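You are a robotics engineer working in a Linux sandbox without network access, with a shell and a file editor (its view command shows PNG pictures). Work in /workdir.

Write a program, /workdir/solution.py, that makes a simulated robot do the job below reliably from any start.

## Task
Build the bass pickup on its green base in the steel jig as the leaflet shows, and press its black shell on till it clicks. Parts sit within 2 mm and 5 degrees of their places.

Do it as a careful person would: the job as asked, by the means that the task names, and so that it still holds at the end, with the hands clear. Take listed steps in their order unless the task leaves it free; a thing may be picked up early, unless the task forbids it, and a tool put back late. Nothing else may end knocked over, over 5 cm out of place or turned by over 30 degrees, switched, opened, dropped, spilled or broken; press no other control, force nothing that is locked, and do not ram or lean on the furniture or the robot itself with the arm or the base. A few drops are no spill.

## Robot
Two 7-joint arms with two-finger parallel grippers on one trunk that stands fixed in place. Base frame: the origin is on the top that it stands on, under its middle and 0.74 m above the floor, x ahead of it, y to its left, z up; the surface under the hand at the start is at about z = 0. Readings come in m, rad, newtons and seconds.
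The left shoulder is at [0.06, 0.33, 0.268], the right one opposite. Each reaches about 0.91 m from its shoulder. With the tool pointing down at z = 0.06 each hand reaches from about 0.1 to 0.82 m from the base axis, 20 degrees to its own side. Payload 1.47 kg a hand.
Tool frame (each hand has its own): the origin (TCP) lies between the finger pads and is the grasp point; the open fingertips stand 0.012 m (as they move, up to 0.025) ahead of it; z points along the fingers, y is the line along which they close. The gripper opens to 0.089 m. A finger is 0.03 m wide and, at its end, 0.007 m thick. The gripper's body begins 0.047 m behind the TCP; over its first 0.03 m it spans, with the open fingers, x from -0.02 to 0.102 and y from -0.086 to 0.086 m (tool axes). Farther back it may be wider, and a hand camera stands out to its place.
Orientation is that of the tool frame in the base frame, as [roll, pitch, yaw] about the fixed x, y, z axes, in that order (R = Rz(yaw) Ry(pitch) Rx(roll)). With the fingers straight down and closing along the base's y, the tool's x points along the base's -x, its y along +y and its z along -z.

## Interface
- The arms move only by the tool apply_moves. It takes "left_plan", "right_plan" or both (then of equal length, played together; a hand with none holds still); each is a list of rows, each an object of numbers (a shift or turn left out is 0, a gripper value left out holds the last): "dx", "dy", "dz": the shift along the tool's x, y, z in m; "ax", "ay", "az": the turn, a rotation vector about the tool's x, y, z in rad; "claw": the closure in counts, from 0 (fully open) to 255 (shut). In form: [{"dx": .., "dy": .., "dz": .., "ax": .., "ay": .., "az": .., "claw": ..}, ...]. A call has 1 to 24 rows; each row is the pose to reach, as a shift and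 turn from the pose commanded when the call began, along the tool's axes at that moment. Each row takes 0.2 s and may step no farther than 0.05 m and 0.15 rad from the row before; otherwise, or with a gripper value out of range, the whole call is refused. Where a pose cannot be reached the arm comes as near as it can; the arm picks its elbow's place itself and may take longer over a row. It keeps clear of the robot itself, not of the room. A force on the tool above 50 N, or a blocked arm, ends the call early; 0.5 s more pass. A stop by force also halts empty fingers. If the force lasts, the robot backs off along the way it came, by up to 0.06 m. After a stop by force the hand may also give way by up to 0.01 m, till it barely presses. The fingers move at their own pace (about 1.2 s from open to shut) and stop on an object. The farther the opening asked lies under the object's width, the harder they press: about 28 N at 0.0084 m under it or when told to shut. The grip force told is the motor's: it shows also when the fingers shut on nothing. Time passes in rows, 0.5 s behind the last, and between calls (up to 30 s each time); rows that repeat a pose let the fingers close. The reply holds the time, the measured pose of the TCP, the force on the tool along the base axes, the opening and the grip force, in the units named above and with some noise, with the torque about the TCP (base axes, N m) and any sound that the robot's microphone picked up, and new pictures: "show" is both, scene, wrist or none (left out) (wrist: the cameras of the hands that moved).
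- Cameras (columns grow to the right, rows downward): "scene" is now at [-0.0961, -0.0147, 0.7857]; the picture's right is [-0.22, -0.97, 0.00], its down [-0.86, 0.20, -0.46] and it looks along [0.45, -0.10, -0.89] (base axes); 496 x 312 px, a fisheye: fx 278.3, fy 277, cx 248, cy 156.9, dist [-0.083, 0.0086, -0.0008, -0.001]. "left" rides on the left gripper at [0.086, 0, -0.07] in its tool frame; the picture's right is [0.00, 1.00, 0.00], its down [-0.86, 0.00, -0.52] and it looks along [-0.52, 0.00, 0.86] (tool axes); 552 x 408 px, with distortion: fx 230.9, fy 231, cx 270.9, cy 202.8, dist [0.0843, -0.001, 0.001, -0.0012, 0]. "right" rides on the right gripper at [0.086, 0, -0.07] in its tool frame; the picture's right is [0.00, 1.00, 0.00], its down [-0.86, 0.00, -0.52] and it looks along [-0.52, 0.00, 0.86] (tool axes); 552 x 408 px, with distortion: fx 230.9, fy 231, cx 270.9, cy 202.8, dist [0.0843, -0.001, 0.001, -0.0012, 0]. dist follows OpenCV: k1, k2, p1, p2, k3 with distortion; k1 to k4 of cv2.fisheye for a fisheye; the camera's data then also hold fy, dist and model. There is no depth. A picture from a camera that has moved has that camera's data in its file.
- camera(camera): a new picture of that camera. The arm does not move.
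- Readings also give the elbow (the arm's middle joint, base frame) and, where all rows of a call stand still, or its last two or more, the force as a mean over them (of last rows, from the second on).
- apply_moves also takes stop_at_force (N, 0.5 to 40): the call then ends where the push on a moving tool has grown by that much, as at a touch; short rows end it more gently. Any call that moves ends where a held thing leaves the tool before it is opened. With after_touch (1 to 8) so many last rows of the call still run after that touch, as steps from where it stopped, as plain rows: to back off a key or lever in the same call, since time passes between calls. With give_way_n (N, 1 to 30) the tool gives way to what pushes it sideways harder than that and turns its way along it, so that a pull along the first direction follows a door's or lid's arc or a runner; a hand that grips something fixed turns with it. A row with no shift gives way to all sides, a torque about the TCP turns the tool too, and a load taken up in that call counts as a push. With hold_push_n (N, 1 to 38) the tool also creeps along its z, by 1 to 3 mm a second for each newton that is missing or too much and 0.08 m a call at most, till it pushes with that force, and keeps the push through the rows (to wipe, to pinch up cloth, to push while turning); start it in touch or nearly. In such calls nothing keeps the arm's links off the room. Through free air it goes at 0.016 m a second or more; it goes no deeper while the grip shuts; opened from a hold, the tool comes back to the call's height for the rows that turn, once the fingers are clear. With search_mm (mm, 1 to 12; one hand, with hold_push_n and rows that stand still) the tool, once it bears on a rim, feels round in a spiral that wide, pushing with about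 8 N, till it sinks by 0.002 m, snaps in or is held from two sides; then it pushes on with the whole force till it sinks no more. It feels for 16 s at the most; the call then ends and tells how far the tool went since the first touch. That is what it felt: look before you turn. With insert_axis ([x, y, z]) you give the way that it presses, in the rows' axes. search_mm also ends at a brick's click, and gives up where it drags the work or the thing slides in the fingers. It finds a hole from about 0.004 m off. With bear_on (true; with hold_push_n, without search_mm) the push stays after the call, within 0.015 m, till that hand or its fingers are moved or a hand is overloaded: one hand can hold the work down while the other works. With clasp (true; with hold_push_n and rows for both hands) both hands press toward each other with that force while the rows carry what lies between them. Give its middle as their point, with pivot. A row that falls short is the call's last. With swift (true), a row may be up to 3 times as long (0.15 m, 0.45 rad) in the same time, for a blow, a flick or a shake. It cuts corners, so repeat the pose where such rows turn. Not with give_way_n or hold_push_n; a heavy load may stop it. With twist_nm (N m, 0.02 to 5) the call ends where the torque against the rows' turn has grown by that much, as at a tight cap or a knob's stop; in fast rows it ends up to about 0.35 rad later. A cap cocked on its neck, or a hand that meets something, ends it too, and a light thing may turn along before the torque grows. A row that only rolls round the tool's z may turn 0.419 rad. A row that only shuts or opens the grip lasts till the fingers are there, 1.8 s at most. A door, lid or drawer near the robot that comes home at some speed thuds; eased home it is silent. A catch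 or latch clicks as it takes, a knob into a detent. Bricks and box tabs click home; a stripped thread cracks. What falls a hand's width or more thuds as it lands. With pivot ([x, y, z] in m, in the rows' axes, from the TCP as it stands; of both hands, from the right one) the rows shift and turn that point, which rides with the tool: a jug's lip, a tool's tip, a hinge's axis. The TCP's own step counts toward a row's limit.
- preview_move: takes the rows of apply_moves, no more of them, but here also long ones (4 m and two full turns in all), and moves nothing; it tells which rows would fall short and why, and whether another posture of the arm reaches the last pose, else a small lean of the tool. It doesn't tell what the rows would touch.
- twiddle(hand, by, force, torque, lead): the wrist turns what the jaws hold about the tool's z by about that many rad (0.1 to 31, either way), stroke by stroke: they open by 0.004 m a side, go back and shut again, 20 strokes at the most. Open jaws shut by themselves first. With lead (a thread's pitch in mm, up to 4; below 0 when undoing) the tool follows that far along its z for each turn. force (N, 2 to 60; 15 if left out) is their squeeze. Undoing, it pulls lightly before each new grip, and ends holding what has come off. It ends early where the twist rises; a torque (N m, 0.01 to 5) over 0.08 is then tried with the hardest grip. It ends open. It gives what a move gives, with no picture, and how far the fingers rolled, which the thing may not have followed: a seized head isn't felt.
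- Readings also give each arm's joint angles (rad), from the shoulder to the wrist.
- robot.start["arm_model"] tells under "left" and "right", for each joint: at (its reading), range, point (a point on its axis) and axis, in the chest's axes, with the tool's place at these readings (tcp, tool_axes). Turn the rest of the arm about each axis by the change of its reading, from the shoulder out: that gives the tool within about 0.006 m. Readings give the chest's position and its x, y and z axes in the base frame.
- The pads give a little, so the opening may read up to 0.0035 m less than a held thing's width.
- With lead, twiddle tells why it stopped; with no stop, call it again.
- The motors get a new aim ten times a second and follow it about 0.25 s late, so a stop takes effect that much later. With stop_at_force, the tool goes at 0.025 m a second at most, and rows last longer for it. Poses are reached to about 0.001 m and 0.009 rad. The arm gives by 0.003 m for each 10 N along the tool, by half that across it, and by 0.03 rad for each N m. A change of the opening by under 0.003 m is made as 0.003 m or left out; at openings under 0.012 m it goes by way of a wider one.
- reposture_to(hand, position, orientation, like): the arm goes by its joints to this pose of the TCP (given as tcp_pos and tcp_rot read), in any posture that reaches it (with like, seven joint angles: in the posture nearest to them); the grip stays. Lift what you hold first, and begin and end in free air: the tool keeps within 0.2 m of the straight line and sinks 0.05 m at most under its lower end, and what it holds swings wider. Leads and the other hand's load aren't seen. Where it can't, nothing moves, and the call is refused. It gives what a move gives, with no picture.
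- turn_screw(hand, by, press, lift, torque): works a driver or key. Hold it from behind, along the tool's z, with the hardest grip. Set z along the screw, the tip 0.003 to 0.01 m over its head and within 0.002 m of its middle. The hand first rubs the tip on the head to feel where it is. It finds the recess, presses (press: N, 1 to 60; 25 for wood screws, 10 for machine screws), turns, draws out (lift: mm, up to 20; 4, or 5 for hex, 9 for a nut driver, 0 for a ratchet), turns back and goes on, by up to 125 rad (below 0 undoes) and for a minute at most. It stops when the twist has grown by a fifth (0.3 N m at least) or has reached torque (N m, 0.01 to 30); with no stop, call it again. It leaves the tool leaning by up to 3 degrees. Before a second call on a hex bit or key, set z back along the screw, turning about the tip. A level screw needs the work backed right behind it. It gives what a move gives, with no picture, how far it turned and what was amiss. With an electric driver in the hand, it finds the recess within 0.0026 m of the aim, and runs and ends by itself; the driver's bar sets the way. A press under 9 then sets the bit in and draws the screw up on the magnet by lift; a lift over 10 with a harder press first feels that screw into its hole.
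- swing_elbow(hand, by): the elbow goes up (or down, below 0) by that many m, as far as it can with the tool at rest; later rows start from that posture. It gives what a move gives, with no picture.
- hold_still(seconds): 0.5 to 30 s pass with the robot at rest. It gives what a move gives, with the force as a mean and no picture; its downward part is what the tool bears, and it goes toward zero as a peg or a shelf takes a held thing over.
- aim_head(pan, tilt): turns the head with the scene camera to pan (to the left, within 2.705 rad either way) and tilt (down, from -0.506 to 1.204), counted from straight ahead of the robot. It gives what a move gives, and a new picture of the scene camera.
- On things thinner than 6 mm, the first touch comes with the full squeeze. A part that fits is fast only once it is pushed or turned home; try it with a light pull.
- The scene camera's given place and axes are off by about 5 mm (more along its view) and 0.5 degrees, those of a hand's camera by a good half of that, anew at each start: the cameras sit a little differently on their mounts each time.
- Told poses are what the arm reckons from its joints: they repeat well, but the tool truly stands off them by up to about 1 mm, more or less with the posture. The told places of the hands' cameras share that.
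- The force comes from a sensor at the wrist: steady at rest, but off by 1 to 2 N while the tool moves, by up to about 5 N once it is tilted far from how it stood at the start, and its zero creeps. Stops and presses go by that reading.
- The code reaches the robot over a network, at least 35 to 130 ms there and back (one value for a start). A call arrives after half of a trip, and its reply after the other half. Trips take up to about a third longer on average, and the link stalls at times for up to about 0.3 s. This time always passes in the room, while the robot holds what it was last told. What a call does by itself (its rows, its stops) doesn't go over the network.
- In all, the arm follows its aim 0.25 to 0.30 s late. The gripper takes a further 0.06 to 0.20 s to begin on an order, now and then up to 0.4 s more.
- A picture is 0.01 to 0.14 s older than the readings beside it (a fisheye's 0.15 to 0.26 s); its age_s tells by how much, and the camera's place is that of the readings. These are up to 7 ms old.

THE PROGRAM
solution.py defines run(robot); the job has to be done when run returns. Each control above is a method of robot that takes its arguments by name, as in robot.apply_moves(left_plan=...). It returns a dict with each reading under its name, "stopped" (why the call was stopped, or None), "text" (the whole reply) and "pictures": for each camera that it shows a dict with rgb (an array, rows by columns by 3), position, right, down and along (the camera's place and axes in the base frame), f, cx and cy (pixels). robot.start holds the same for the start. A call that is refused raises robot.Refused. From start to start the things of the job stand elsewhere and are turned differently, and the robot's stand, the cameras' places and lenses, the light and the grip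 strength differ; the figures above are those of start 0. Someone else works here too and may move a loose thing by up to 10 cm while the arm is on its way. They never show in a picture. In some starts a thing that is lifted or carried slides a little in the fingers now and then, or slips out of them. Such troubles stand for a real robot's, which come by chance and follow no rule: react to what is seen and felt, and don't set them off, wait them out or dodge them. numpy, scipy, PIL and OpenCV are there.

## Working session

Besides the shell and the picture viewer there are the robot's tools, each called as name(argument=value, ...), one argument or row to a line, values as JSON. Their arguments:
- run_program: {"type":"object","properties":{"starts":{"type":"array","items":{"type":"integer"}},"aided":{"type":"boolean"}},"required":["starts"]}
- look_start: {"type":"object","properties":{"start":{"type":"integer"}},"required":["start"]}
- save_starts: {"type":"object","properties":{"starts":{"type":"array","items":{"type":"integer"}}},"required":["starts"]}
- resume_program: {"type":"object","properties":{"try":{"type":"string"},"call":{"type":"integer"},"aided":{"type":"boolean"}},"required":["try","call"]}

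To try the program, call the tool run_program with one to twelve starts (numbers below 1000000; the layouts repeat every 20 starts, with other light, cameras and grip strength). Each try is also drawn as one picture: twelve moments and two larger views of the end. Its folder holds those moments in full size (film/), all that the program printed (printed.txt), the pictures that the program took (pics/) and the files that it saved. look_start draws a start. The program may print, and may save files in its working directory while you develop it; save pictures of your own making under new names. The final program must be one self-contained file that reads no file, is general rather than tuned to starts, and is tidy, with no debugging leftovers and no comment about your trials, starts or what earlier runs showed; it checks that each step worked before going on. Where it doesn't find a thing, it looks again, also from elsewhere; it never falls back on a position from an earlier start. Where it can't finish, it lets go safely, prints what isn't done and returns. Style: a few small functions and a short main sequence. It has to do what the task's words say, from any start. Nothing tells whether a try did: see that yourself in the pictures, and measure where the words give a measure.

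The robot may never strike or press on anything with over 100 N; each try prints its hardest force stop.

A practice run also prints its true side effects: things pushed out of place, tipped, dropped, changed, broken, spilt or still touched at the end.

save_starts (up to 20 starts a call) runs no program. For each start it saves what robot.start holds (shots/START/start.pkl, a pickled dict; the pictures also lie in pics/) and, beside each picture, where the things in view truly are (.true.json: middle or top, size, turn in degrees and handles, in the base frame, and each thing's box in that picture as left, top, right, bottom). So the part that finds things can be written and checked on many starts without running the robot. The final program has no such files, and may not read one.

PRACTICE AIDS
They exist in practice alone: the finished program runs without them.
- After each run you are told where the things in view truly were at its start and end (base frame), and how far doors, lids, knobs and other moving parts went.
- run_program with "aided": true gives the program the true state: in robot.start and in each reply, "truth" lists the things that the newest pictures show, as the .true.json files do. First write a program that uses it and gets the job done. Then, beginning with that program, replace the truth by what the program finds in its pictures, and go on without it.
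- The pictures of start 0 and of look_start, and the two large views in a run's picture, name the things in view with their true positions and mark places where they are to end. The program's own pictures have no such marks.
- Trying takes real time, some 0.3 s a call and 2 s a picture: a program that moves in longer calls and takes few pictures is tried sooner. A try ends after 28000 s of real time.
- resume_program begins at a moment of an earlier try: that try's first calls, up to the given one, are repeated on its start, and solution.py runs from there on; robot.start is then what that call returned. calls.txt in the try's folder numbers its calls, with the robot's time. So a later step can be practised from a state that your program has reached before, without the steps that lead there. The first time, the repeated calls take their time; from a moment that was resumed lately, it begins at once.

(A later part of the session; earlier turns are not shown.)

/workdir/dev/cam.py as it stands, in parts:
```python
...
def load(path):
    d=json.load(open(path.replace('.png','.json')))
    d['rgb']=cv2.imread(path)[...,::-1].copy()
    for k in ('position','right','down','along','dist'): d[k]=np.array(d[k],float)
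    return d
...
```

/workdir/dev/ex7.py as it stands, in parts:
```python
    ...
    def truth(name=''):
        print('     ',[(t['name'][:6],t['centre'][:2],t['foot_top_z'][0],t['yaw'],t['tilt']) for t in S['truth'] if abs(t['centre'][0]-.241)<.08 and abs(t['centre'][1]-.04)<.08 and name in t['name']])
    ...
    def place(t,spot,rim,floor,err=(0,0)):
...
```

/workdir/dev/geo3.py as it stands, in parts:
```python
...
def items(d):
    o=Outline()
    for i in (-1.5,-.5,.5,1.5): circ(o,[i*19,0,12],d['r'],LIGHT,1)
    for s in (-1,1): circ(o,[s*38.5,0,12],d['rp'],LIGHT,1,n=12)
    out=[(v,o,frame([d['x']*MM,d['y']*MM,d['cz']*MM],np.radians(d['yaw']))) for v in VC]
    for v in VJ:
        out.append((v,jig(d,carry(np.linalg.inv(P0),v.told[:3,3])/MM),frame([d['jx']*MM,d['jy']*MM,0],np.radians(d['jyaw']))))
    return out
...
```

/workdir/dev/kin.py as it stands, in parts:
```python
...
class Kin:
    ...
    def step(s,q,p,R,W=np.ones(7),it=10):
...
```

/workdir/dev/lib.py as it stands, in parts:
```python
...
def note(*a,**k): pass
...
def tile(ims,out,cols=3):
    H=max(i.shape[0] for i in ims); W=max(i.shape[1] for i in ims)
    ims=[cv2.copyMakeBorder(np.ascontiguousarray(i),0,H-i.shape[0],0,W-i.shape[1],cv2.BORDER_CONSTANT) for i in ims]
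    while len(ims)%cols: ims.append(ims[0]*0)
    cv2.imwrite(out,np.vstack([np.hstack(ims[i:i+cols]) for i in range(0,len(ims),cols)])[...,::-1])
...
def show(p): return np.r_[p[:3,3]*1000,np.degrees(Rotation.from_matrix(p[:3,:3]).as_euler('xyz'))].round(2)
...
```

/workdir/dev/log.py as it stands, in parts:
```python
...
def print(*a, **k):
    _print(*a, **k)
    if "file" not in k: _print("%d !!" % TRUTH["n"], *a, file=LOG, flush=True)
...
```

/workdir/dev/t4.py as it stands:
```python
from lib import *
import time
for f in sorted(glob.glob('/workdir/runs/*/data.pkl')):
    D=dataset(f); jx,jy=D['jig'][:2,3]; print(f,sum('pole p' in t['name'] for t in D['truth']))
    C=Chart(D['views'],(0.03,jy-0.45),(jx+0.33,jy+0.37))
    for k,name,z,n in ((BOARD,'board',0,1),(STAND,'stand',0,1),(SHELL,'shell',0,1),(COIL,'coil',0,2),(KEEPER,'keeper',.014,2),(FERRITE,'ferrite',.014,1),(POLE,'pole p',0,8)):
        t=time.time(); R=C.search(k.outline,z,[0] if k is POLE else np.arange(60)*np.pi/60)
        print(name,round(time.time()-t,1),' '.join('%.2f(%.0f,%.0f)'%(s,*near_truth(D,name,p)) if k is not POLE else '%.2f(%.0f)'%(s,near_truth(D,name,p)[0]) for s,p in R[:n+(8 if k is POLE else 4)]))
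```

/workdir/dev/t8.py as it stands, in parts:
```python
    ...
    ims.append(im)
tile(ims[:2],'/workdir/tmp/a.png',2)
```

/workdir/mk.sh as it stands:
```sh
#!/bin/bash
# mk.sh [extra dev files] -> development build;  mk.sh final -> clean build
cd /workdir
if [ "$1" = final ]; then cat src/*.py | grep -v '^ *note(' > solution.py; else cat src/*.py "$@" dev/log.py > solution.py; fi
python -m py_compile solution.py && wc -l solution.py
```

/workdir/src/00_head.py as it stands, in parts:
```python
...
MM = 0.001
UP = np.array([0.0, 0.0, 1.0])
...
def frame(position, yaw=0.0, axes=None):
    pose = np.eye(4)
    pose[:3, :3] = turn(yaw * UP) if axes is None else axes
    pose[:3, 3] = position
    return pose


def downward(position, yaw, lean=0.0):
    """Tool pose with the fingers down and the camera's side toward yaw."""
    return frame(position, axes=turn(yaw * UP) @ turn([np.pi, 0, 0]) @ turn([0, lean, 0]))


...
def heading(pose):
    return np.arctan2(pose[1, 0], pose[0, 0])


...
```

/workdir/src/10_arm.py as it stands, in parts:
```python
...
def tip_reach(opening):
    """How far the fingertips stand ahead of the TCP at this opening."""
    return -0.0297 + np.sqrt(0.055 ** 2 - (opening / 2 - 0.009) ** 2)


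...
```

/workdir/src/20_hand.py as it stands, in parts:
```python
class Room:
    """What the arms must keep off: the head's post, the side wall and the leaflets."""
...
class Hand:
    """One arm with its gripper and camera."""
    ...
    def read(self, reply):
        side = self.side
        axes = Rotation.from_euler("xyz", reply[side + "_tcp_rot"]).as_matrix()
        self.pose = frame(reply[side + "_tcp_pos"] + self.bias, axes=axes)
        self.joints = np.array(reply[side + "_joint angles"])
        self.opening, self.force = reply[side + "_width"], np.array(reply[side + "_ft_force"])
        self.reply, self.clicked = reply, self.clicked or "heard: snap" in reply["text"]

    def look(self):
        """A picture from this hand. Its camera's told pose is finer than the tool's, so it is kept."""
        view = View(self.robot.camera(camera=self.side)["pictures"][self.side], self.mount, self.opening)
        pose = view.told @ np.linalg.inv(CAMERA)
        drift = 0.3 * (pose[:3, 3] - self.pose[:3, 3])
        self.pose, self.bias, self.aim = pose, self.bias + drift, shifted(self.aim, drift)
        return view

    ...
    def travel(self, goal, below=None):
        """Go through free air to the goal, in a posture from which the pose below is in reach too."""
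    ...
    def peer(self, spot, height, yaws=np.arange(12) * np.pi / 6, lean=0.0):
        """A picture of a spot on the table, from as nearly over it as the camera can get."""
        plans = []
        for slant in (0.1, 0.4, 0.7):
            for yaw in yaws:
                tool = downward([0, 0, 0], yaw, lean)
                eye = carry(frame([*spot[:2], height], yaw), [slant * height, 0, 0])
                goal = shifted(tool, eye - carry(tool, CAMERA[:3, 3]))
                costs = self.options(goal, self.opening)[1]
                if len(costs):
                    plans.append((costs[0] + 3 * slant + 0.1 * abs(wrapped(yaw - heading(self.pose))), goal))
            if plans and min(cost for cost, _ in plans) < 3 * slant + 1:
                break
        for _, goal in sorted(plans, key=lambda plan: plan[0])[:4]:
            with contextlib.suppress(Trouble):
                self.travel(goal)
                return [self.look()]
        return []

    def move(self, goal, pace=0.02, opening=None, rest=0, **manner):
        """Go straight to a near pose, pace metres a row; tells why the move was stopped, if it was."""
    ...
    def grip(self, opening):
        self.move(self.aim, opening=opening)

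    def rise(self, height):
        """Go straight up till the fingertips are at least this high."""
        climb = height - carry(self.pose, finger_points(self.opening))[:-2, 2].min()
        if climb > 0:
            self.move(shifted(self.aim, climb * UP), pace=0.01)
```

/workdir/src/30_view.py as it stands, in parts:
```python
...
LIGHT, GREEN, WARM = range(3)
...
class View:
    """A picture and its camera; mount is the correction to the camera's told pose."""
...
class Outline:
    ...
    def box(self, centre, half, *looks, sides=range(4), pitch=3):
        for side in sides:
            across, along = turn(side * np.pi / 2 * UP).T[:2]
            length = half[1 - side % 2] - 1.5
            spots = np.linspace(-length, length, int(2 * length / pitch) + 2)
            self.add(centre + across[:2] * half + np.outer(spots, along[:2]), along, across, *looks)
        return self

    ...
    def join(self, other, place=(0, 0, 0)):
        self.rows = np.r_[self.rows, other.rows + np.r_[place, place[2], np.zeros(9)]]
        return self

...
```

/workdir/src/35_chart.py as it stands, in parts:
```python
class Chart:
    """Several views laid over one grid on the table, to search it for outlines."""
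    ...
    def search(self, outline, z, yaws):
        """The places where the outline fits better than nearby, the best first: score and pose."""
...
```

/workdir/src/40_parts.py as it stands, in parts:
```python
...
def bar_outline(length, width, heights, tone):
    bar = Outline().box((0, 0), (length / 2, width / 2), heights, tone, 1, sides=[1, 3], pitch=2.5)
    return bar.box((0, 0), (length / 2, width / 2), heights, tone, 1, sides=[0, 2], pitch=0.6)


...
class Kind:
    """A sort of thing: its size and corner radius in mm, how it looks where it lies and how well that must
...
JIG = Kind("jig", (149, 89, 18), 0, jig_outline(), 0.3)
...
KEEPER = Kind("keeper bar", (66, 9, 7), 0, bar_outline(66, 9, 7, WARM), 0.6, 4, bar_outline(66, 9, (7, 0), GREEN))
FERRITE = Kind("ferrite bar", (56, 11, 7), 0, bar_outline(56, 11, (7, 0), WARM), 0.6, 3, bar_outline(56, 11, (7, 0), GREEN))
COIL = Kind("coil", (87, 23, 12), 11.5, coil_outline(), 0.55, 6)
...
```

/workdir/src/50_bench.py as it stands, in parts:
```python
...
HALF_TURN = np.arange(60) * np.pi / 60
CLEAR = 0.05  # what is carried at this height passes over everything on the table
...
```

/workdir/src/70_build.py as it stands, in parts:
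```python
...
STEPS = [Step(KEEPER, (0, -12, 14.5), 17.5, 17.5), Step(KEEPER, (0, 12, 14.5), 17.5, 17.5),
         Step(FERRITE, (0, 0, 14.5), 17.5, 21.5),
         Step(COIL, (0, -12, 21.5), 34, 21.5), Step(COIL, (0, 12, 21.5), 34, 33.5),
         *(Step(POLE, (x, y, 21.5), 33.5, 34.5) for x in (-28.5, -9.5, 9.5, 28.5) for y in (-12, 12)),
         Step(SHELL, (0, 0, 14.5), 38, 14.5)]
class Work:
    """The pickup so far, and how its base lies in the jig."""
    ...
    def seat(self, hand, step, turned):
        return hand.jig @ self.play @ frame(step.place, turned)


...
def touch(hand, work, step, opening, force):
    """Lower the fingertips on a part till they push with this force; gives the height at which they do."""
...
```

```bash
cd /workdir; cut -c1-230 runs/014_start0/log.txt | head -150
```

```text
1 scene 0.47 0.63
11 jig right 4 <240.7 40.5 0.2|-0.0 -0.0 -90.0> 0.72 [1.9 -0.4 1.5 5.8 1.7 2.9]
32 jig left 4 <241.4 39.7 0.2|-0.0 0.0 -89.8> 0.68 [2.2 2.1 2.8 2.1 -4.0 -3.7]
40 stock ((shel <375.0 57.5 0.0|0.0 0.0 108.0> 0.92) (coil <264.0 -85.0 0.0|0.0 0.0 96.0> 0.88) (coil <222.0 -245.5 0.0|0.0 0.0 48.0> 0.87) (keep <292.5 258.5 14.0|0.0 0.0 102.0> 0.85) (keep <346.5 269.0 14.0|0.0 0.0 102.0> 0.85) 
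42 pick keeper bar left <293.5 258.0 14.0|0.0 0.0 102.0> 0.75 102.00 0.00 0
45   fit <293.0 259.2 14.3|-0.0 0.0 100.7> 0.56 TRUE [-0.1 0.1 -0.3] yaw 0 tilt 0
52   load <-0.5 0.0 0.3|-0.0 0.0 0.0> 0.61 TRUE [-1.1 -0.5 0.2] yaw 1 tilt 0
52   base <-0.3 -0.1 0.0|0.0 -0.0 -0.0> 0.69 TRUE [0.0 -0.3 11.8] yaw -0 tilt 0
54   load <-1.2 0.0 0.4|-0.0 0.4 0.0> 0.30 TRUE [-0.8 -0.2 -0.4] yaw -0 tilt 0
54   base <-0.4 -0.1 0.0|0.0 -0.0 0.1> 0.67 TRUE [0.1 -0.3 11.8] yaw -0 tilt 0
54   miss [-0.0 -0.1 -0.0]
55   in 17.33 15.55 [0.4 0.0 3.1] False
60   touch 1.39 [0.3 0.1 1.3] 0.00 False
64   base <-0.2 -0.1 0.0|0.0 -0.0 -0.1> 0.77 TRUE [-0.1 -0.3 11.8] yaw -0 tilt 0
64   placed <1.0 0.2 -0.0|0.0 0.0 -0.3> 0.38 TRUE [-1.1 -0.3 0.3] yaw -0 tilt 2
66 !! the keeper bar is no longer at [0.348 0.267 0.014]
70 pick keeper bar left <347.0 268.0 14.0|0.0 0.0 102.0> 0.74 102.00 0.00 0
73   fit <347.5 269.2 14.2|0.0 0.0 101.1> 0.55 TRUE [-0.1 0.5 -0.2] yaw -0 tilt 0
81   load <-0.6 0.0 0.1|-0.0 -0.6 0.0> 0.60 TRUE [-0.9 -0.0 -0.2] yaw -0 tilt 0
81   base <-0.5 -0.7 0.0|0.0 -0.0 -0.1> 0.74 TRUE [0.2 0.3 11.8] yaw -0 tilt 0
83   load <1.4 0.0 -0.1|0.0 0.3 0.0> 0.28 TRUE [-1.5 -0.1 -0.9] yaw -0 tilt 0
83   base <-0.3 -0.3 0.0|-0.0 -0.0 0.0> 0.56 TRUE [-0.0 -0.1 11.8] yaw -0 tilt 0
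83   miss [0.0 -0.5 0.0]
84   in 17.21 14.82 [0.0 0.1 0.5] True
85   search 14.63 [1.0 0.6] [0.2 -0.8 0.7] t: 145.3 / left_tcp_pos: [0.2535, 0.0415, 0.0433] / left_tcp_rot: [-3.141, -0.028, -1.576] / left_ft_force: [0.2, -0.8, 0.7] / left_mean force: [0.81, 0.76, 7.6] / left_torque: [-0.05, 0.
90   touch -0.05 [0.2 0.5 1.0] 0.00 False
94   base <-0.4 0.5 -0.0|-0.0 -0.0 -0.1> 0.64 TRUE [-0.9 -0.9 11.8] yaw -0 tilt 0
94   placed <-1.3 0.8 0.1|-0.0 0.0 -0.2> 0.47 TRUE [-0.9 0.1 0.4] yaw -0 tilt 0
96 pick ferrite bar left <240.5 247.0 14.0|0.0 0.0 99.0> 0.72 99.00 -6.72 0
99   fit <239.3 248.5 12.7|-0.0 -0.0 99.8> 0.68 TRUE [0.5 0.2 1.3] yaw 1 tilt 0
106   load <-0.6 0.0 -0.1|-0.0 -0.7 0.0> 0.46 TRUE [-1.1 -0.0 2.1] yaw 1 tilt 0
106   base <-1.3 0.7 -0.0|-0.0 -0.0 -0.2> 0.65 TRUE [-0.0 -1.1 11.9] yaw -0 tilt 0
108   load <-0.6 0.0 -0.0|-0.0 -0.8 0.0> 0.52 TRUE [-1.1 -0.9 1.5] yaw 0 tilt 0
108   base <-1.3 1.0 -0.0|-0.0 -0.0 -0.2> 0.65 TRUE [-0.1 -1.4 11.9] yaw 0 tilt 0
108   miss [0.4 0.1 -0.0]
109   in 19.63 18.36 [0.5 0.0 0.7] True
114   touch 1.72 [0.1 0.1 0.8] 0.00 False
118   base <-0.5 -0.8 -0.0|-0.0 -0.0 0.1> 0.65 TRUE [0.2 0.4 11.9] yaw -0 tilt 0
118   placed <-2.0 0.1 0.0|-0.0 -0.0 0.0> 0.68 TRUE [-0.8 0.4 0.4] yaw 1 tilt 3
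120 pick coil left <263.5 -85.5 0.0|0.0 0.0 96.0> 0.76 276.00 0.00 0
123   fit <263.6 -85.8 -0.3|-0.0 0.0 97.1> 0.03 TRUE [-79.5 -29.8 0.3] yaw -2 tilt 0
123 !! the coil is no longer under the hand
126   lost
128 pick coil left <223.0 -246.0 0.0|0.0 0.0 48.0> 0.92 48.00 0.00 0
131   fit <223.0 -245.9 -0.8|-0.0 -0.0 46.8> 0.72 TRUE [0.7 0.6 0.8] yaw 0 tilt 0
138   load <-0.7 -0.0 0.2|-0.0 0.6 -0.0> 0.79 TRUE [-0.4 -0.3 1.1] yaw -0 tilt 0
138   base <-0.9 -0.9 -0.0|-0.0 -0.0 0.4> 0.63 TRUE [0.6 0.5 11.9] yaw -1 tilt 0
140   load <-0.5 -0.0 0.2|0.0 -0.1 -0.0> 0.72 TRUE [-0.5 -0.6 1.0] yaw -0 tilt 0
140   base <-0.9 -0.4 -0.0|-0.0 -0.0 1.0> 0.71 TRUE [0.6 0.0 11.9] yaw -1 tilt 0
140   miss [0.3 -0.1 -0.0]
141   in 23.21 20.00 [0.3 0.3 0.8] True
142   search 21.12 [0.3 0.6] [-0.4 -0.9 0.9] t: 235.4 / left_tcp_pos: [0.2286, 0.0417, 0.0531] / left_tcp_rot: [-3.135, -0.014, -1.562] / left_ft_force: [-0.4, -0.9, 0.9] / left_mean force: [0.1, 1.36, 7.34] / left_torque: [-0.03,
147   touch -0.11 [0.2 0.4 1.0] 0.00 False
151   base <-1.1 -0.3 -0.0|-0.0 -0.0 0.5> 0.44 TRUE [-0.3 -0.1 11.9] yaw -1 tilt 0
151   placed <0.4 -0.2 -0.0|0.0 -0.0 0.0> 0.58 TRUE [-0.4 -0.1 0.4] yaw -1 tilt 0
170 stock ((shel <375.0 56.0 0.0|0.0 0.0 108.0> 0.90) (coil <303.0 -160.0 0.0|0.0 0.0 93.0> 0.83) (pole <201.0 -85.0 0.0|0.0 0.0 0.0> 0.86) (pole <387.0 -16.0 0.0|0.0 0.0 0.0> 0.82) (pole <109.5 0.5 0.0|0.0 0.0 0.0> 0.80) (pole <1
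174 pick coil right <302.5 -160.5 0.0|0.0 0.0 96.0> 0.82 96.00 0.00 0
177   fit <302.9 -160.4 0.5|0.0 -0.0 94.8> 0.97 TRUE [-0.6 -0.0 -0.5] yaw 0 tilt 0
184   load <-0.1 0.0 0.1|-0.0 -0.0 -0.1> 0.96 TRUE [-0.6 -0.4 -0.1] yaw -1 tilt 0
184   base <0.0 0.2 -0.0|-0.0 -0.0 0.4> 0.66 TRUE [-0.5 0.1 11.9] yaw -0 tilt 0
186   load <-0.3 0.1 -0.1|-0.0 0.1 -0.0> 0.95 TRUE [-0.2 0.4 -0.7] yaw -1 tilt 0
186   base <-0.0 0.2 -0.0|-0.0 -0.0 0.2> 0.67 TRUE [-0.5 0.1 11.9] yaw -0 tilt 0
186   miss [-0.5 0.6 0.0]
188   miss [1.0 0.6 0.0]
190   miss [-0.1 -0.4 -0.0]
191   in 28.51 28.69 [-0.2 0.0 -0.8] False
196   touch -0.12 [-0.4 -0.6 0.4] 0.00 False
200   base <0.0 0.3 -0.0|-0.0 -0.0 0.1> 0.65 TRUE [-0.5 0.0 11.9] yaw -0 tilt 0
200   placed <-0.3 0.1 -0.0|-0.0 0.0 -0.1> 0.84 TRUE [-0.5 0.0 0.4] yaw -0 tilt 0
202 pick pole piece right <202.0 -84.0 0.0|0.0 0.0 0.0> 0.95 0.00 0 0
205   fit <201.7 -84.5 -0.6|0.0 0.0 0.0> 0.55 TRUE [0.3 -0.5 0.6] yaw 21 tilt 0
212   load <-0.8 -0.0 0.2|0.0 -0.1 0.0> 0.58 TRUE [0.4 -0.6 0.9] yaw 20 tilt 0
212   base <0.4 0.2 -0.0|-0.0 -0.0 0.1> 0.59 TRUE [-0.9 0.1 11.9] yaw -0 tilt 0
214   load <-0.3 0.0 0.1|-0.0 -0.0 -0.0> 0.37 TRUE [-0.3 -0.4 0.6] yaw 20 tilt 0
214   base <0.3 0.2 -0.0|0.0 -0.0 0.1> 0.63 TRUE [-0.8 0.2 11.9] yaw -0 tilt 0
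214   miss [0.2 0.4 -0.0]
215   in 25.30 25.54 [-0.2 -0.3 -0.2] False
220   base <0.4 -0.0 -0.0|0.0 -0.0 0.2> 0.55 TRUE [0.1 0.3 11.9] yaw -0 tilt 0
220   placed <-0.4 0.3 -0.0|-0.0 -0.0 -0.0> 0.56 TRUE [0.5 0.4 0.4] yaw 12 tilt 0
222 pick pole piece right <386.5 -16.5 0.0|0.0 0.0 0.0> 0.85 195.00 0 0
225   fit <386.5 -16.8 -0.0|0.0 -0.0 -0.0> 0.42 TRUE [0.5 0.8 0.0] yaw -16 tilt 0
232   load <-0.4 -0.0 0.1|0.0 -0.1 -0.0> 0.45 TRUE [-0.8 -0.1 -0.0] yaw -31 tilt 1
232   base <0.4 0.2 -0.0|0.0 -0.0 0.2> 0.62 TRUE [0.1 0.1 11.9] yaw -0 tilt 0
234   load <-1.0 0.0 0.2|-0.0 -0.3 -0.0> 0.43 TRUE [-1.1 -0.2 -0.2] yaw -31 tilt 1
234   base <0.4 -0.0 -0.0|0.0 -0.0 0.3> 0.65 TRUE [0.1 0.3 11.9] yaw -0 tilt 0
234   miss [-0.3 -0.5 -0.0]
235   in 26.42 26.13 [-0.1 -0.2 -0.2] False
240   base <0.3 0.1 -0.0|0.0 -0.0 0.1> 0.49 TRUE [0.2 0.2 11.9] yaw -0 tilt 0
240   placed <-0.3 -0.1 -0.0|0.0 -0.0 -0.0> 0.52 TRUE [0.7 0.3 0.4] yaw -32 tilt 0
242 pick pole piece right <357.5 -17.0 0.0|0.0 0.0 0.0> 0.94 60.00 0 0
245   fit <357.5 -16.1 -0.0|-0.0 0.0 -0.0> 0.58 TRUE [0.5 -0.9 0.0] yaw 5 tilt 0
252   load <-0.6 -0.0 0.2|0.0 -0.1 0.0> 0.55 TRUE [-1.0 -0.3 -0.1] yaw -55 tilt 0
252   base <0.2 0.2 -0.0|0.0 -0.0 -0.1> 0.48 TRUE [0.3 0.1 11.8] yaw 0 tilt 0
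254   load <-0.4 0.0 0.1|-0.0 -0.0 -0.0> 0.29 TRUE [-0.2 -0.4 0.2] yaw -55 tilt 0
254   base <0.5 0.4 -0.0|0.0 0.0 -0.1> 0.49 TRUE [-0.0 -0.1 11.8] yaw 0 tilt 0
254   miss [0.4 0.3 0.0]
255   in 26.12 25.91 [0.0 -0.5 -0.4] False
260   base <0.5 0.1 -0.0|0.0 0.0 0.1> 0.48 TRUE [0.0 0.3 11.8] yaw -0 tilt 0
260   placed <-0.3 0.0 -0.0|-0.0 -0.0 -0.0> 0.70 TRUE [0.5 0.3 0.4] yaw -50 tilt 0
262 pick pole piece right <109.0 -0.0 0.0|0.0 0.0 0.0> 0.77 0.00 0 0
265   fit <109.0 -0.8 0.0|0.0 0.0 0.0> 0.38 TRUE [0.0 -0.2 -0.0] yaw 3 tilt 0
272   load <-0.9 0.0 0.2|-0.0 -0.2 -0.0> 0.45 TRUE [-0.6 -0.1 0.5] yaw 3 tilt 0
272   base <0.5 0.1 -0.0|0.0 0.0 0.4> 0.50 TRUE [-0.0 0.2 11.8] yaw -0 tilt 0
274   load <-1.3 0.0 0.3|-0.0 -0.3 -0.0> 0.43 TRUE [-0.4 0.1 0.3] yaw 3 tilt 0
274   base <0.5 -0.1 0.0|0.0 0.0 0.5> 0.50 TRUE [-0.0 0.4 11.8] yaw -0 tilt 0
274   miss [0.4 0.2 -0.0]
275   in 26.21 25.96 [0.3 -0.5 -0.4] False
280   base <0.7 0.1 0.0|0.0 0.0 0.3> 0.46 TRUE [-0.2 0.2 11.8] yaw -0 tilt 0
280   placed <-0.3 -0.1 -0.0|0.0 -0.0 -0.0> 0.66 TRUE [0.4 0.2 0.3] yaw 3 tilt 0
282 pick pole piece right <126.5 46.0 0.0|0.0 0.0 0.0> 0.81 30.00 0 0
285   fit <126.5 46.3 -0.0|0.0 -0.0 -0.0> 0.44 TRUE [-0.5 -1.3 0.0] yaw 41 tilt 0
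292   load <-1.3 0.0 0.3|-0.0 -0.2 -0.0> 0.35 TRUE [-1.3 -0.2 -0.0] yaw 11 tilt 0
292   base <0.8 -0.4 0.0|-0.0 0.0 0.2> 0.52 TRUE [-0.3 0.7 11.8] yaw -0 tilt 0
294   load <-0.3 0.0 0.1|-0.0 0.0 -0.0> 0.23 TRUE [-0.9 0.2 -0.2] yaw 11 tilt 0
294   base <0.6 -0.1 0.0|-0.0 0.0 0.3> 0.46 TRUE [-0.1 0.4 11.8] yaw -0 tilt 0
294   miss [0.5 0.3 -0.0]
295   in 26.18 26.19 [0.3 0.0 0.0] False
300   base <1.0 -0.6 0.0|-0.0 0.0 0.3> 0.48 TRUE [-0.5 0.9 11.8] yaw -0 tilt 0
300   placed <-0.5 0.1 -0.0|-0.0 -0.0 -0.0> 0.63 TRUE [1.0 0.8 0.3] yaw 18 tilt 0
302 pick pole piece right <361.0 -78.0 0.0|0.0 0.0 0.0> 0.95 90.00 9.00 0
305   fit <361.0 -78.7 0.5|-0.0 0.0 -0.0> 0.50 TRUE [0.0 0.7 -0.5] yaw -6 tilt 0
312   load <-0.4 -0.0 0.1|0.0 -0.1 0.0> 0.50 TRUE [0.3 -0.3 -0.3] yaw 84 tilt 0
312   base <1.2 -0.2 0.0|-0.0 0.0 0.5> 0.52 TRUE [-0.7 0.5 11.8] yaw -1 tilt 0
314   load <-0.3 0.0 0.1|-0.0 -0.1 -0.0> 0.50 TRUE [-0.3 -0.1 -0.7] yaw 84 tilt 0
314   base <1.1 -0.3 0.0|-0.0 0.0 0.7> 0.53 TRUE [-0.6 0.6 11.8] yaw -1 tilt 0
314   miss [-0.6 0.8 0.0]
316   miss [0.3 -0.4 0.0]
317   in 26.50 25.79 [-0.2 -0.9 2.2] False
322   base <1.0 -0.4 0.0|-0.0 0.0 0.8> 0.47 TRUE [-0.5 0.7 11.8] yaw -1 tilt 0
322   placed <-0.8 -0.3 -0.0|0.0 -0.0 -0.0> 0.69 TRUE [0.1 0.6 0.3] yaw 77 tilt 0
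324 pick pole piece right <343.0 -327.0 0.0|0.0 0.0 0.0> 0.82 0.00 0 0
327   fit <342.9 -326.8 0.0|0.0 0.0 0.0> 0.50 TRUE [0.1 -0.2 -0.0] yaw 2 tilt 0
334   load <-0.1 -0.0 0.0|0.0 -0.0 0.0> 0.22 TRUE [-0.8 -0.4 -0.5] yaw 2 tilt 0
334   base <1.1 -0.4 0.0|-0.0 0.0 0.6> 0.44 TRUE [-0.6 0.7 11.8] yaw -1 tilt 0
336   load <-0.4 0.0 0.1|-0.0 -0.0 0.0> 0.40 TRUE [-0.8 -0.3 0.4] yaw 2 tilt 0
336   base <1.0 -0.2 0.0|-0.0 0.0 0.5> 0.40 TRUE [-0.5 0.5 11.8] yaw -0 tilt 0
336   miss [0.1 0.1 0.0]
337   in 26.02 25.88 [0.2 0.0 -0.4] False
342   base <0.9 -0.2 0.0|-0.0 0.0 0.8> 0.46 TRUE [-0.4 0.5 11.8] yaw -1 tilt 0
342   placed <-0.4 -0.2 -0.0|0.0 -0.0 -0.0> 0.52 TRUE [1.0 0.1 0.3] yaw 5 tilt 0
344 pick pole piece right <304.0 139.5 0.0|0.0 0.0 0.0> 0.81 60.00 0 0
347   fit <304.1 140.6 -0.1|-0.0 0.0 -0.0> 0.51 TRUE [0.9 -0.6 0.1] yaw 64 tilt 0
354   load <-1.2 0.0 0.3|-0.0 -0.3 -0.0> 0.38 TRUE [-0.9 0.1 0.0] yaw 4 tilt 1
354   base <0.8 -0.1 0.0|-0.0 0.0 0.8> 0.45 TRUE [-0.3 0.4 11.8] yaw -1 tilt 0
356   load <-0.5 0.0 0.1|-0.0 -0.1 -0.0> 0.33 TRUE [-0.3 -0.0 0.4] yaw 4 tilt 1
356   base <0.6 -0.2 0.1|-0.0 0.0 1.0> 0.41 TRUE [-0.1 0.5 11.8] yaw -1 tilt 0
356   miss [0.0 -0.6 -0.0]
358   miss [0.1 -0.5 -0.0]
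359   in 25.92 26.00 [0.2 -0.1 -0.3] False
364   base <1.0 -0.2 0.1|-0.0 0.0 0.8> 0.44 TRUE [-0.5 0.5 11.8] yaw -1 tilt 0
```

```bash
cd /workdir; tail -22 runs/014_start0/log.txt | cut -c1-200; ls runs/014_start0/pics | grep png | head -30 | tr '\n' ' '; head -70 runs/014_start0/calls.txt | tail -8
```

```text
356   miss [0.0 -0.6 -0.0]
358   miss [0.1 -0.5 -0.0]
359   in 25.92 26.00 [0.2 -0.1 -0.3] False
364   base <1.0 -0.2 0.1|-0.0 0.0 0.8> 0.44 TRUE [-0.5 0.5 11.8] yaw -1 tilt 0
364   placed <-0.3 -0.4 -0.0|0.0 -0.0 -0.0> 0.49 TRUE [0.2 0.1 0.3] yaw 7 tilt 0
366 pick shell right <374.5 57.0 0.0|0.0 0.0 108.0> 0.65 288.00 0.00 0
369   fit <374.1 57.1 -0.2|-0.0 -0.0 107.6> 0.90 TRUE [-0.1 0.2 0.2] yaw 0 tilt 0
376   load <-0.8 -0.0 -0.1|-0.0 -0.1 0.0> 0.84 TRUE [-0.1 -0.6 -0.2] yaw 0 tilt 0
376   base <1.3 -0.5 0.1|-0.0 0.0 0.6> 0.27 TRUE [-0.8 0.9 11.8] yaw -1 tilt 0
378   load <-0.8 -0.0 -0.0|0.0 -0.2 0.0> 0.79 TRUE [-0.4 -0.3 0.6] yaw 0 tilt 0
378   base <1.2 -0.5 0.1|-0.0 0.0 0.5> 0.31 TRUE [-0.7 0.8 11.8] yaw -0 tilt 0
378   miss [-0.4 1.0 0.0]
380   miss [0.9 -0.8 0.0]
382   miss [-0.2 -0.6 0.0]
385   in 32.81 13.00 [0.0 -1.2 1.5] True
386   search 16.01 [0.8 0.4] [-0.2 -1.0 1.1] t: 558.7 / left_tcp_pos: [0.1996, 0.6004, 0.2999] / left_tcp_rot: [3.139, 0.0, -0.498] / left_ft_force: [0.3, 0.6, 0.1] / left_mean force: [0.27, 0.59, 0.0
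391   touch 1.49 [-0.1 -0.8 0.7] 38.00 False
395   HEARD apply_moves heard: snap
395   touch 0.59 [0.3 -0.3 -0.6] 36.40 True
399   touch 0.29 [0.0 -0.8 0.5] 38.00 True
403   base <0.2 -0.8 0.1|-0.0 0.0 0.3> 0.12 TRUE [0.3 1.1 11.8] yaw -0 tilt 0
403   placed <-1.6 0.9 -0.0|-0.0 -0.0 0.1> 0.88 TRUE [-0.7 0.8 0.3] yaw 1 tilt 0
000_left.png 000_right.png 000_scene.png 001_scene.png 006_right.png 008_right.png 011_right.png 013_right.png 015_right.png 019_right.png 023_right.png 025_right.png 032_left.png 035_left.png 037_left.png 039_left.png 042_left.png 045_left.png 047_left.png 049_left.png 052_left.png 055_left.png 059_left.png 064_left.png 066_left.png 078_left.png 081_left.png 083_left.png 085_left.png 089_left.png 63 106.9 s reposture_to
64 107.0 s camera
65 111.0 s reposture_to
66 111.0 s camera
67 113.6 s reposture_to
68 113.7 s camera
69 116.6 s reposture_to
70 116.7 s camera
```

View /workdir/runs/014_start0/film.png

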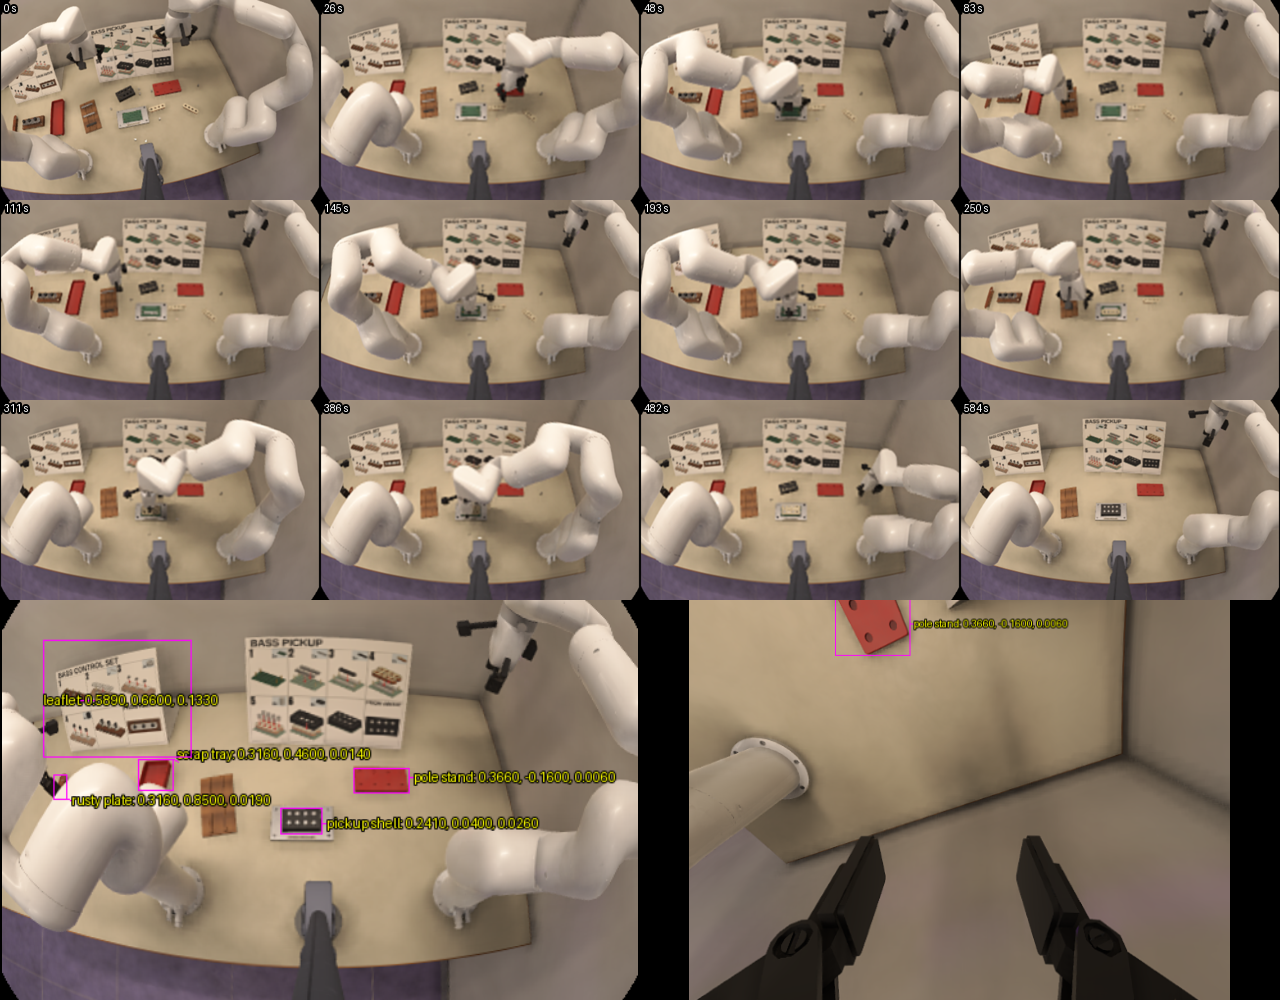

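```bash
cd /workdir; cat >> dev/lib.py <<'E'
def runpics(run):
    d=glob.glob('/workdir/runs/%s*'%run)[0]; P=pickle.load(open(d+'/truth.pkl','rb'))
    F=[f for f in sorted(glob.glob(d+'/pics/*.png'),key=lambda f:int(f.split('/')[-1].split('_')[0])) if '/000_' not in f]
    assert len(F)==len(P),(len(F),len(P))
    out={}
    for f,(n,pics,T) in zip(F,P):
        (c,p),=pics.items(); out[n]=dict(p,rgb=cv2.imread(f)[...,::-1].copy(),truth=T,cam=c,file=f)
    return out
def mounts(run):
    d=glob.glob('/workdir/runs/%s*'%run)[0]; M={}
    for l in open(d+'/log.txt'):
        if ' jig ' in l and '[' in l and l.split()[1]=='jig':
            M[l.split()[2]]=np.array(l.split('[')[1].split(']')[0].split(),float)/1000
    return M
def pic(p,S=1,gam=0.75,box=None):
    im=p['rgb'][::-1,::-1] if p['cam']!='scene' else p['rgb']
    if box: im=im[box[1]:box[3],box[0]:box[2]]
    return cv2.resize((255*(im/255.)**gam).astype(np.uint8),None,fx=S,fy=S,interpolation=cv2.INTER_CUBIC)
E
cat > dev/see.py <<'E'
from lib import *
# see.py run cols scale box|- calls...
P=runpics(sys.argv[1]); box=None if sys.argv[4]=='-' else list(map(int,sys.argv[4].split(',')))
ims=[]
for n in sys.argv[5:]:
    k=min(P,key=lambda k:abs(k-int(n))); im=np.ascontiguousarray(pic(P[k],float(sys.argv[3]),box=box)); cv2.putText(im,str(k),(5,18),0,0.6,(255,255,0),2); ims.append(im)
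tile(ims,'/workdir/tmp/a.png',int(sys.argv[2]))
E
cd dev; python see.py 014 3 1 - 42 66 70; cat > t9.py <<'E'
from lib import *
P=runpics('014'); M=mounts('014')
for n in (42,66,70):
    v=View(P[n],M['left'],0.07); s=np.array([0.348,0.267]) if n>50 else np.array([.293,.259])
    C=Chart([v],s-0.11,s+0.11)
    for k in (KEEPER,FERRITE): print(n,k.name,[(round(float(a),2),show(p)[[0,1,5]].tolist()) for a,p in C.search(k.outline,0.014,HALF_TURN)[:4]])
E
python t9.py
```

```text
42 keeper bar [(0.75, [294.0, 257.0, 102.0]), (0.75, [348.0, 267.5, 99.0]), (0.62, [238.5, 254.0, 102.0]), (0.55, [295.5, 248.0, 102.0])]
42 ferrite bar [(0.74, [294.0, 252.5, 102.0]), (0.72, [238.5, 248.0, 99.0]), (0.59, [351.0, 263.0, 99.0]), (0.48, [295.5, 243.5, 102.0])]
66 keeper bar [(0.73, [347.5, 268.0, 102.0]), (0.54, [349.0, 259.0, 102.0]), (0.4, [242.5, 253.0, 93.0]), (0.34, [332.5, 221.5, 12.0])]
66 ferrite bar [(0.73, [349.0, 262.0, 102.0]), (0.47, [350.5, 254.5, 102.0]), (0.44, [238.0, 248.5, 105.0]), (0.36, [322.0, 269.5, 12.0])]
70 keeper bar [(0.75, [347.5, 268.0, 102.0]), (0.56, [349.0, 259.0, 102.0]), (0.4, [242.5, 254.5, 93.0]), (0.34, [329.5, 221.5, 12.0])]
70 ferrite bar [(0.72, [347.5, 263.5, 102.0]), (0.48, [350.5, 253.0, 96.0]), (0.44, [239.5, 247.0, 99.0]), (0.41, [323.5, 271.0, 12.0])]
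```

View /workdir/tmp/a.png

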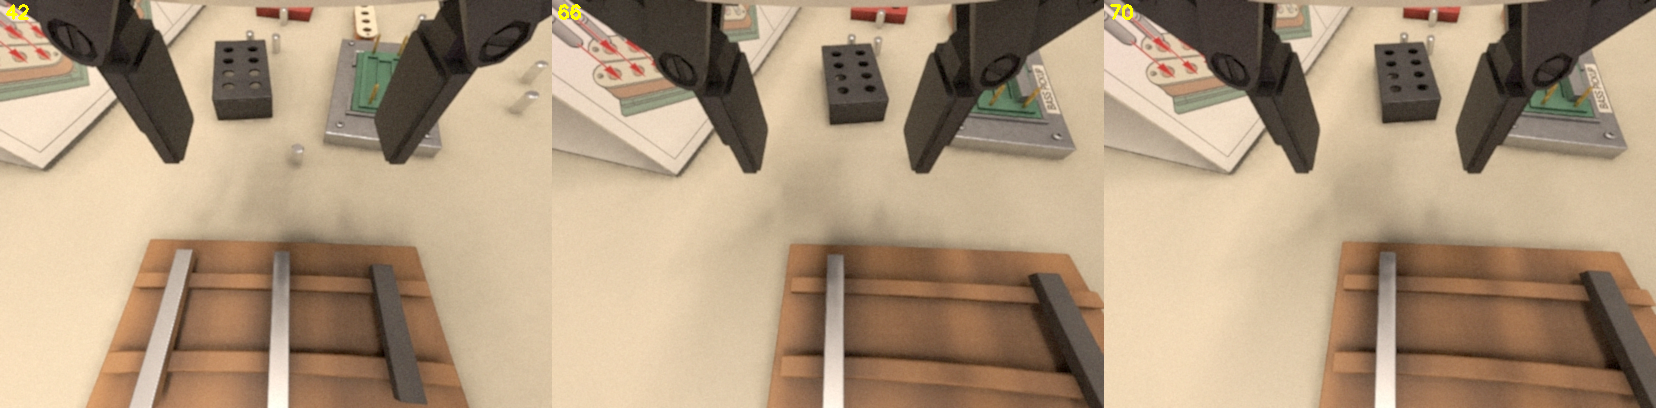

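```bash
cd /workdir; head -12 dev/ex8.py; python - <<'E'
p='src/20_hand.py'; s=open(p).read()
s=s.replace("for slant in (0.1, 0.4, 0.7):","for slant in (0.3, 0.55, 0.8):").replace("[slant * height, 0, 0])","[(slant - 0.6 * lean) * height, 0, 0])")
open(p,'w').write(s)
p='src/40_parts.py'; s=open(p).read()
s=s.replace('''FERRITE = Kind("ferrite bar", (56, 11, 7), 0, bar_outline(56, 11, (7, 0), WARM), 0.6, 3, bar_outline(56, 11, (7, 0), GREEN))''',
'''FERRITE = Kind("ferrite bar", (56, 11, 7), 0, bar_outline(56, 11, (7, 0), WARM).join(bar_outline(56, 11, (7, 0), LIGHT)),
               0.6, 3, bar_outline(56, 11, (7, 0), GREEN))''')
open(p,'w').write(s)
E
cd dev; python t9.py; python t4.py | grep -E "ferr|keep"
```

```text
def run(robot):
    np.set_printoptions(precision=2,suppress=True,linewidth=170)
    h=Hand(robot,'right'); h.other=Hand(robot,'left'); h.room=Room(-0.53,[])
    def odd(r): return [l for l in r['text'].split('\n') if not any(k in l for k in ('tcp_','ft_force','torque','width','grip_force','joint','elbow','chest','head pan','left_mean'))]
    def log(tag):
        print(tag,h.pose[:3,3]*1000,h.force,h.opening,odd(h.reply))
        r=robot.camera(camera='right'); print('    ',odd(r),[(t['centre'],t['foot_top_z'],t['tilt']) for t in r['truth'] if 'shell' in t['name']])
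    h.move(h.aim,opening=0.06); log('open'); h.move(shifted(h.aim,UP*0.03))
    P=downward([0.2413,0.0398,0.041+tip_reach(0.072)],0.0)
    h.travel(shifted(P,UP*0.02)); h.move(h.aim,opening=0.072); h.move(P); log('over')
    h.move(shifted(P,-UP*0.008),pace=0.002,stop_at_force=4); log('touch')
    for f in (10,15,20,25,30,36):
42 keeper bar [(0.75, [294.0, 257.0, 102.0]), (0.75, [348.0, 267.5, 99.0]), (0.62, [238.5, 254.0, 102.0]), (0.55, [295.5, 248.0, 102.0])]
42 ferrite bar [(0.54, [240.0, 248.0, 99.0]), (0.34, [243.0, 233.0, 102.0]), (0.3, [300.0, 245.0, 87.0]), (0.28, [235.5, 267.5, 102.0])]
66 keeper bar [(0.73, [347.5, 268.0, 102.0]), (0.54, [349.0, 259.0, 102.0]), (0.4, [242.5, 253.0, 93.0]), (0.34, [332.5, 221.5, 12.0])]
66 ferrite bar [(0.36, [241.0, 248.5, 96.0]), (0.3, [355.0, 254.5, 87.0]), (0.29, [244.0, 233.5, 87.0]), (0.27, [266.5, 227.5, 3.0])]
70 keeper bar [(0.75, [347.5, 268.0, 102.0]), (0.56, [349.0, 259.0, 102.0]), (0.4, [242.5, 254.5, 93.0]), (0.34, [329.5, 221.5, 12.0])]
70 ferrite bar [(0.36, [241.0, 248.5, 96.0]), (0.29, [244.0, 235.0, 90.0]), (0.29, [355.0, 256.0, 87.0]), (0.26, [266.5, 227.5, 3.0])]
keeper 0.8 0.90(2,-2) 0.90(1,1) 0.67(55,1) 0.55(12,-2) 0.52(15,-2) 0.51(15,1)
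ferrite 1.4 0.59(1,-2) 0.58(397,-2) 0.42(299,7) 0.38(328,-83) 0.38(330,7)
keeper 0.7 0.92(1,-1) 0.90(1,-1) 0.67(55,-1) 0.67(56,-1) 0.49(289,-25) 0.46(22,-1)
ferrite 1.4 0.71(0,-1) 0.49(424,-28) 0.38(269,23) 0.35(167,-4) 0.34(368,-37)
keeper 0.8 0.90(2,-1) 0.84(2,2) 0.65(57,-1) 0.53(11,-1) 0.52(15,-1) 0.50(11,-1)
ferrite 1.5 0.60(2,-1) 0.41(410,8) 0.40(311,74) 0.38(333,-16) 0.37(254,-13)
```

```bash
cd /workdir; python - <<'E'
p='src/40_parts.py'; s=open(p).read()
s=s.replace('''bar_outline(56, 11, (7, 0), WARM).join(bar_outline(56, 11, (7, 0), LIGHT)),
               0.6,''','''bar_outline(56, 11, (7, 0), WARM), 0.6,''')
open(p,'w').write(s)
E
cat > dev/ex10.py <<'E'
def run(robot):
    h=Hand(robot,'left'); h.other=Hand(robot,'right'); h.other.other=h; h.room=Room(-0.53,[])
    h.jig=frame([.2414,.0397,.0002],np.radians(-89.8)); h.mount=np.array([2.2,2.1,2.8,2.1,-4.0,-3.7])/1000
    w=Work(); step=STEPS[2]
    def tr(tag):
        h.look(); note(tag,h.pose,h.force,true=(FERRITE,w.seat(h,step,0))); note('   ',true=(JIG,h.jig))
    for i in range(3): h.look()
    tr('start')
    def tool(z): return downward(w.seat(h,step,0)[:3,3]+(z-step.place[2]+tip_reach(0))*UP,heading(h.jig))
    h.travel(tool(0.05)); h.grip(0)
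    h.move(tool(0.017),pace=0.002,stop_at_force=4); tr('touch')
    for r in (1.5,2.5):
        rows=[dict(dx=r*MM*a,dy=r*MM*b*0.6) for a,b in ((0,0),(0,0),(1,0),(1,0),(0,0),(-1,0),(-1,0),(0,0),(0,1),(0,1),(0,0),(0,-1),(0,-1),(0,0),(0,0))]
        h.read(robot.apply_moves(left_plan=rows,hold_push_n=5)); note(h.reply['text'][:300]); h.aim=h.pose; tr('wiggle')
    h.rise(CLEAR); tr('up')
    touch(h,w,step,0,4); tr('end')
E
./mk.sh dev/ex10.py
```

```text
1079 solution.py
```

resume_program(
  try="014_start0",
  call=115,
  aided=true,
)

```text
start 0: the program ran to its end; ended at 213 s after 19 calls; force stops 0; side effects: none; picture: runs/015_start0/film.png
truly, at the start (base frame, m): ferrite bar middle [0.239, 0.249, 0.018], turned -79.0 degrees; keeper bar middle [0.293, 0.259, 0.018], turned -79.0 degrees; keeper bar middle [0.347, 0.269, 0.018], turned -79.0 degrees; pickup coil middle [0.263, -0.085, 0.006], turned 97.0 degrees; pickup coil middle [0.223, -0.245, 0.006], turned 47.0 degrees; pole piece middle [0.361, -0.078, 0.008], turned -6.0 degrees; pole piece middle [0.358, -0.017, 0.008], turned 5.0 degrees; pole piece middle [0.305, 0.14, 0.008], turned 64.0 degrees; pole piece middle [0.387, -0.016, 0.008], turned 164.0 degrees; pole piece middle [0.343, -0.327, 0.008], turned 2.0 degrees; pickup shell middle [0.374, 0.057, 0.011], turned 108.0 degrees; pole stand middle [0.366, -0.16, 0.006], turned -90.0 degrees; leaflet middle [0.571, -0.02, 0.133], turned -93.0 degrees; ribbed board middle [0.293, 0.259, 0.007], turned -79.0 degrees; pickup base middle [0.241, 0.04, 0.023], turned -90.0 degrees; scrap tray middle [0.316, 0.46, 0.014], turned -90.0 degrees
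truly, at the end (base frame, m): ferrite bar middle [0.241, 0.04, 0.019], turned 90.0 degrees; keeper bar middle [0.229, 0.041, 0.02], turned 90.0 degrees; keeper bar middle [0.254, 0.04, 0.019], turned 90.0 degrees; pickup coil middle [0.263, -0.085, 0.006], turned 97.0 degrees; pickup coil middle [0.223, -0.245, 0.006], turned 47.0 degrees; pole piece middle [0.126, 0.045, 0.008], turned -139.0 degrees; pole piece middle [0.109, -0.001, 0.008], turned 3.0 degrees; pole piece middle [0.358, -0.017, 0.008], turned 5.0 degrees; pole piece middle [0.305, 0.14, 0.008], turned 64.0 degrees; pole piece middle [0.387, -0.016, 0.008], turned 164.0 degrees; pole piece middle [0.343, -0.327, 0.008], turned 2.0 degrees; pickup shell middle [0.374, 0.057, 0.011], turned 108.0 degrees; pickup base middle [0.241, 0.04, 0.023], turned -90.0 degrees; ribbed board middle [0.293, 0.259, 0.007], turned -79.0 degrees; pole stand middle [0.366, -0.16, 0.006], turned -90.0 degrees; leaflet middle [0.571, -0.02, 0.133], turned -93.0 degrees
calls 19 pics 9 cpu 1
```

```bash
cd /workdir; cat runs/015*/log.txt | cut -c1-420
```

```text
4 start <242.2 40.8 74.8|179.8 0.2 -90.1> [0.4 0.2 0.2] TRUE [-1.3 -0.4 0.3] yaw 1 tilt 3
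4     TRUE [-0.3 -0.4 11.8] yaw -0 tilt 0
8 touch <242.1 39.0 48.0|179.8 0.2 -90.1> [0.0 0.3 1.0] TRUE [-1.3 -0.4 0.3] yaw 1 tilt 3
8     TRUE [-0.3 -0.4 11.8] yaw -0 tilt 0
9 t: 200.7 / left_tcp_pos: [0.2416, 0.0396, 0.0463] / left_tcp_rot: [3.14, 0.0, -1.564] / left_ft_force: [-1.3, 1.6, 5.8] / left_torque: [-0.03, 0.07, 0.02] / left_width: 0.0 / left_grip_force: 22.2 / left_joint angles: [1.009, -0.035, 0.003, 2.705, 0.002, 0.473, -0.555] / left_elbow: [0.0819, 0.294, 0.5629] / right_tc
10 wiggle <242.4 38.9 45.8|179.9 0.0 -89.6> [-1.3 1.6 5.8] TRUE [-1.3 -0.4 0.3] yaw 1 tilt 0
10     TRUE [-0.3 -0.4 11.8] yaw -0 tilt 0
11 t: 204.4 / left_tcp_pos: [0.2421, 0.0396, 0.0463] / left_tcp_rot: [3.142, 0.0, -1.564] / left_ft_force: [1.3, 1.3, 5.7] / left_torque: [-0.02, 0.04, 0.01] / left_width: 0.0 / left_grip_force: 21.6 / left_joint angles: [1.005, -0.035, 0.005, 2.705, 0.0, 0.473, -0.552] / left_elbow: [0.0819, 0.294, 0.5629] / right_tcp_
12 wiggle <242.8 38.9 45.9|180.0 0.0 -89.6> [1.3 1.3 5.7] TRUE [-0.3 0.6 0.3] yaw -0 tilt 0
12     TRUE [-0.3 -0.4 11.8] yaw -0 tilt 0
14 up <241.7 39.6 73.0|179.9 0.1 -89.7> [0.2 0.1 0.1] TRUE [-0.3 -0.4 0.3] yaw -0 tilt 0
14     TRUE [-0.3 -0.4 11.8] yaw -0 tilt 0
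17   touch -0.02 [0.2 0.3 0.9] 0.00 False
19 end <240.9 40.3 74.7|179.9 0.1 -89.7> [0.5 0.2 0.2] TRUE [-0.3 -0.4 0.3] yaw -0 tilt 0
19     TRUE [-0.3 -0.4 11.8] yaw -0 tilt 0
```

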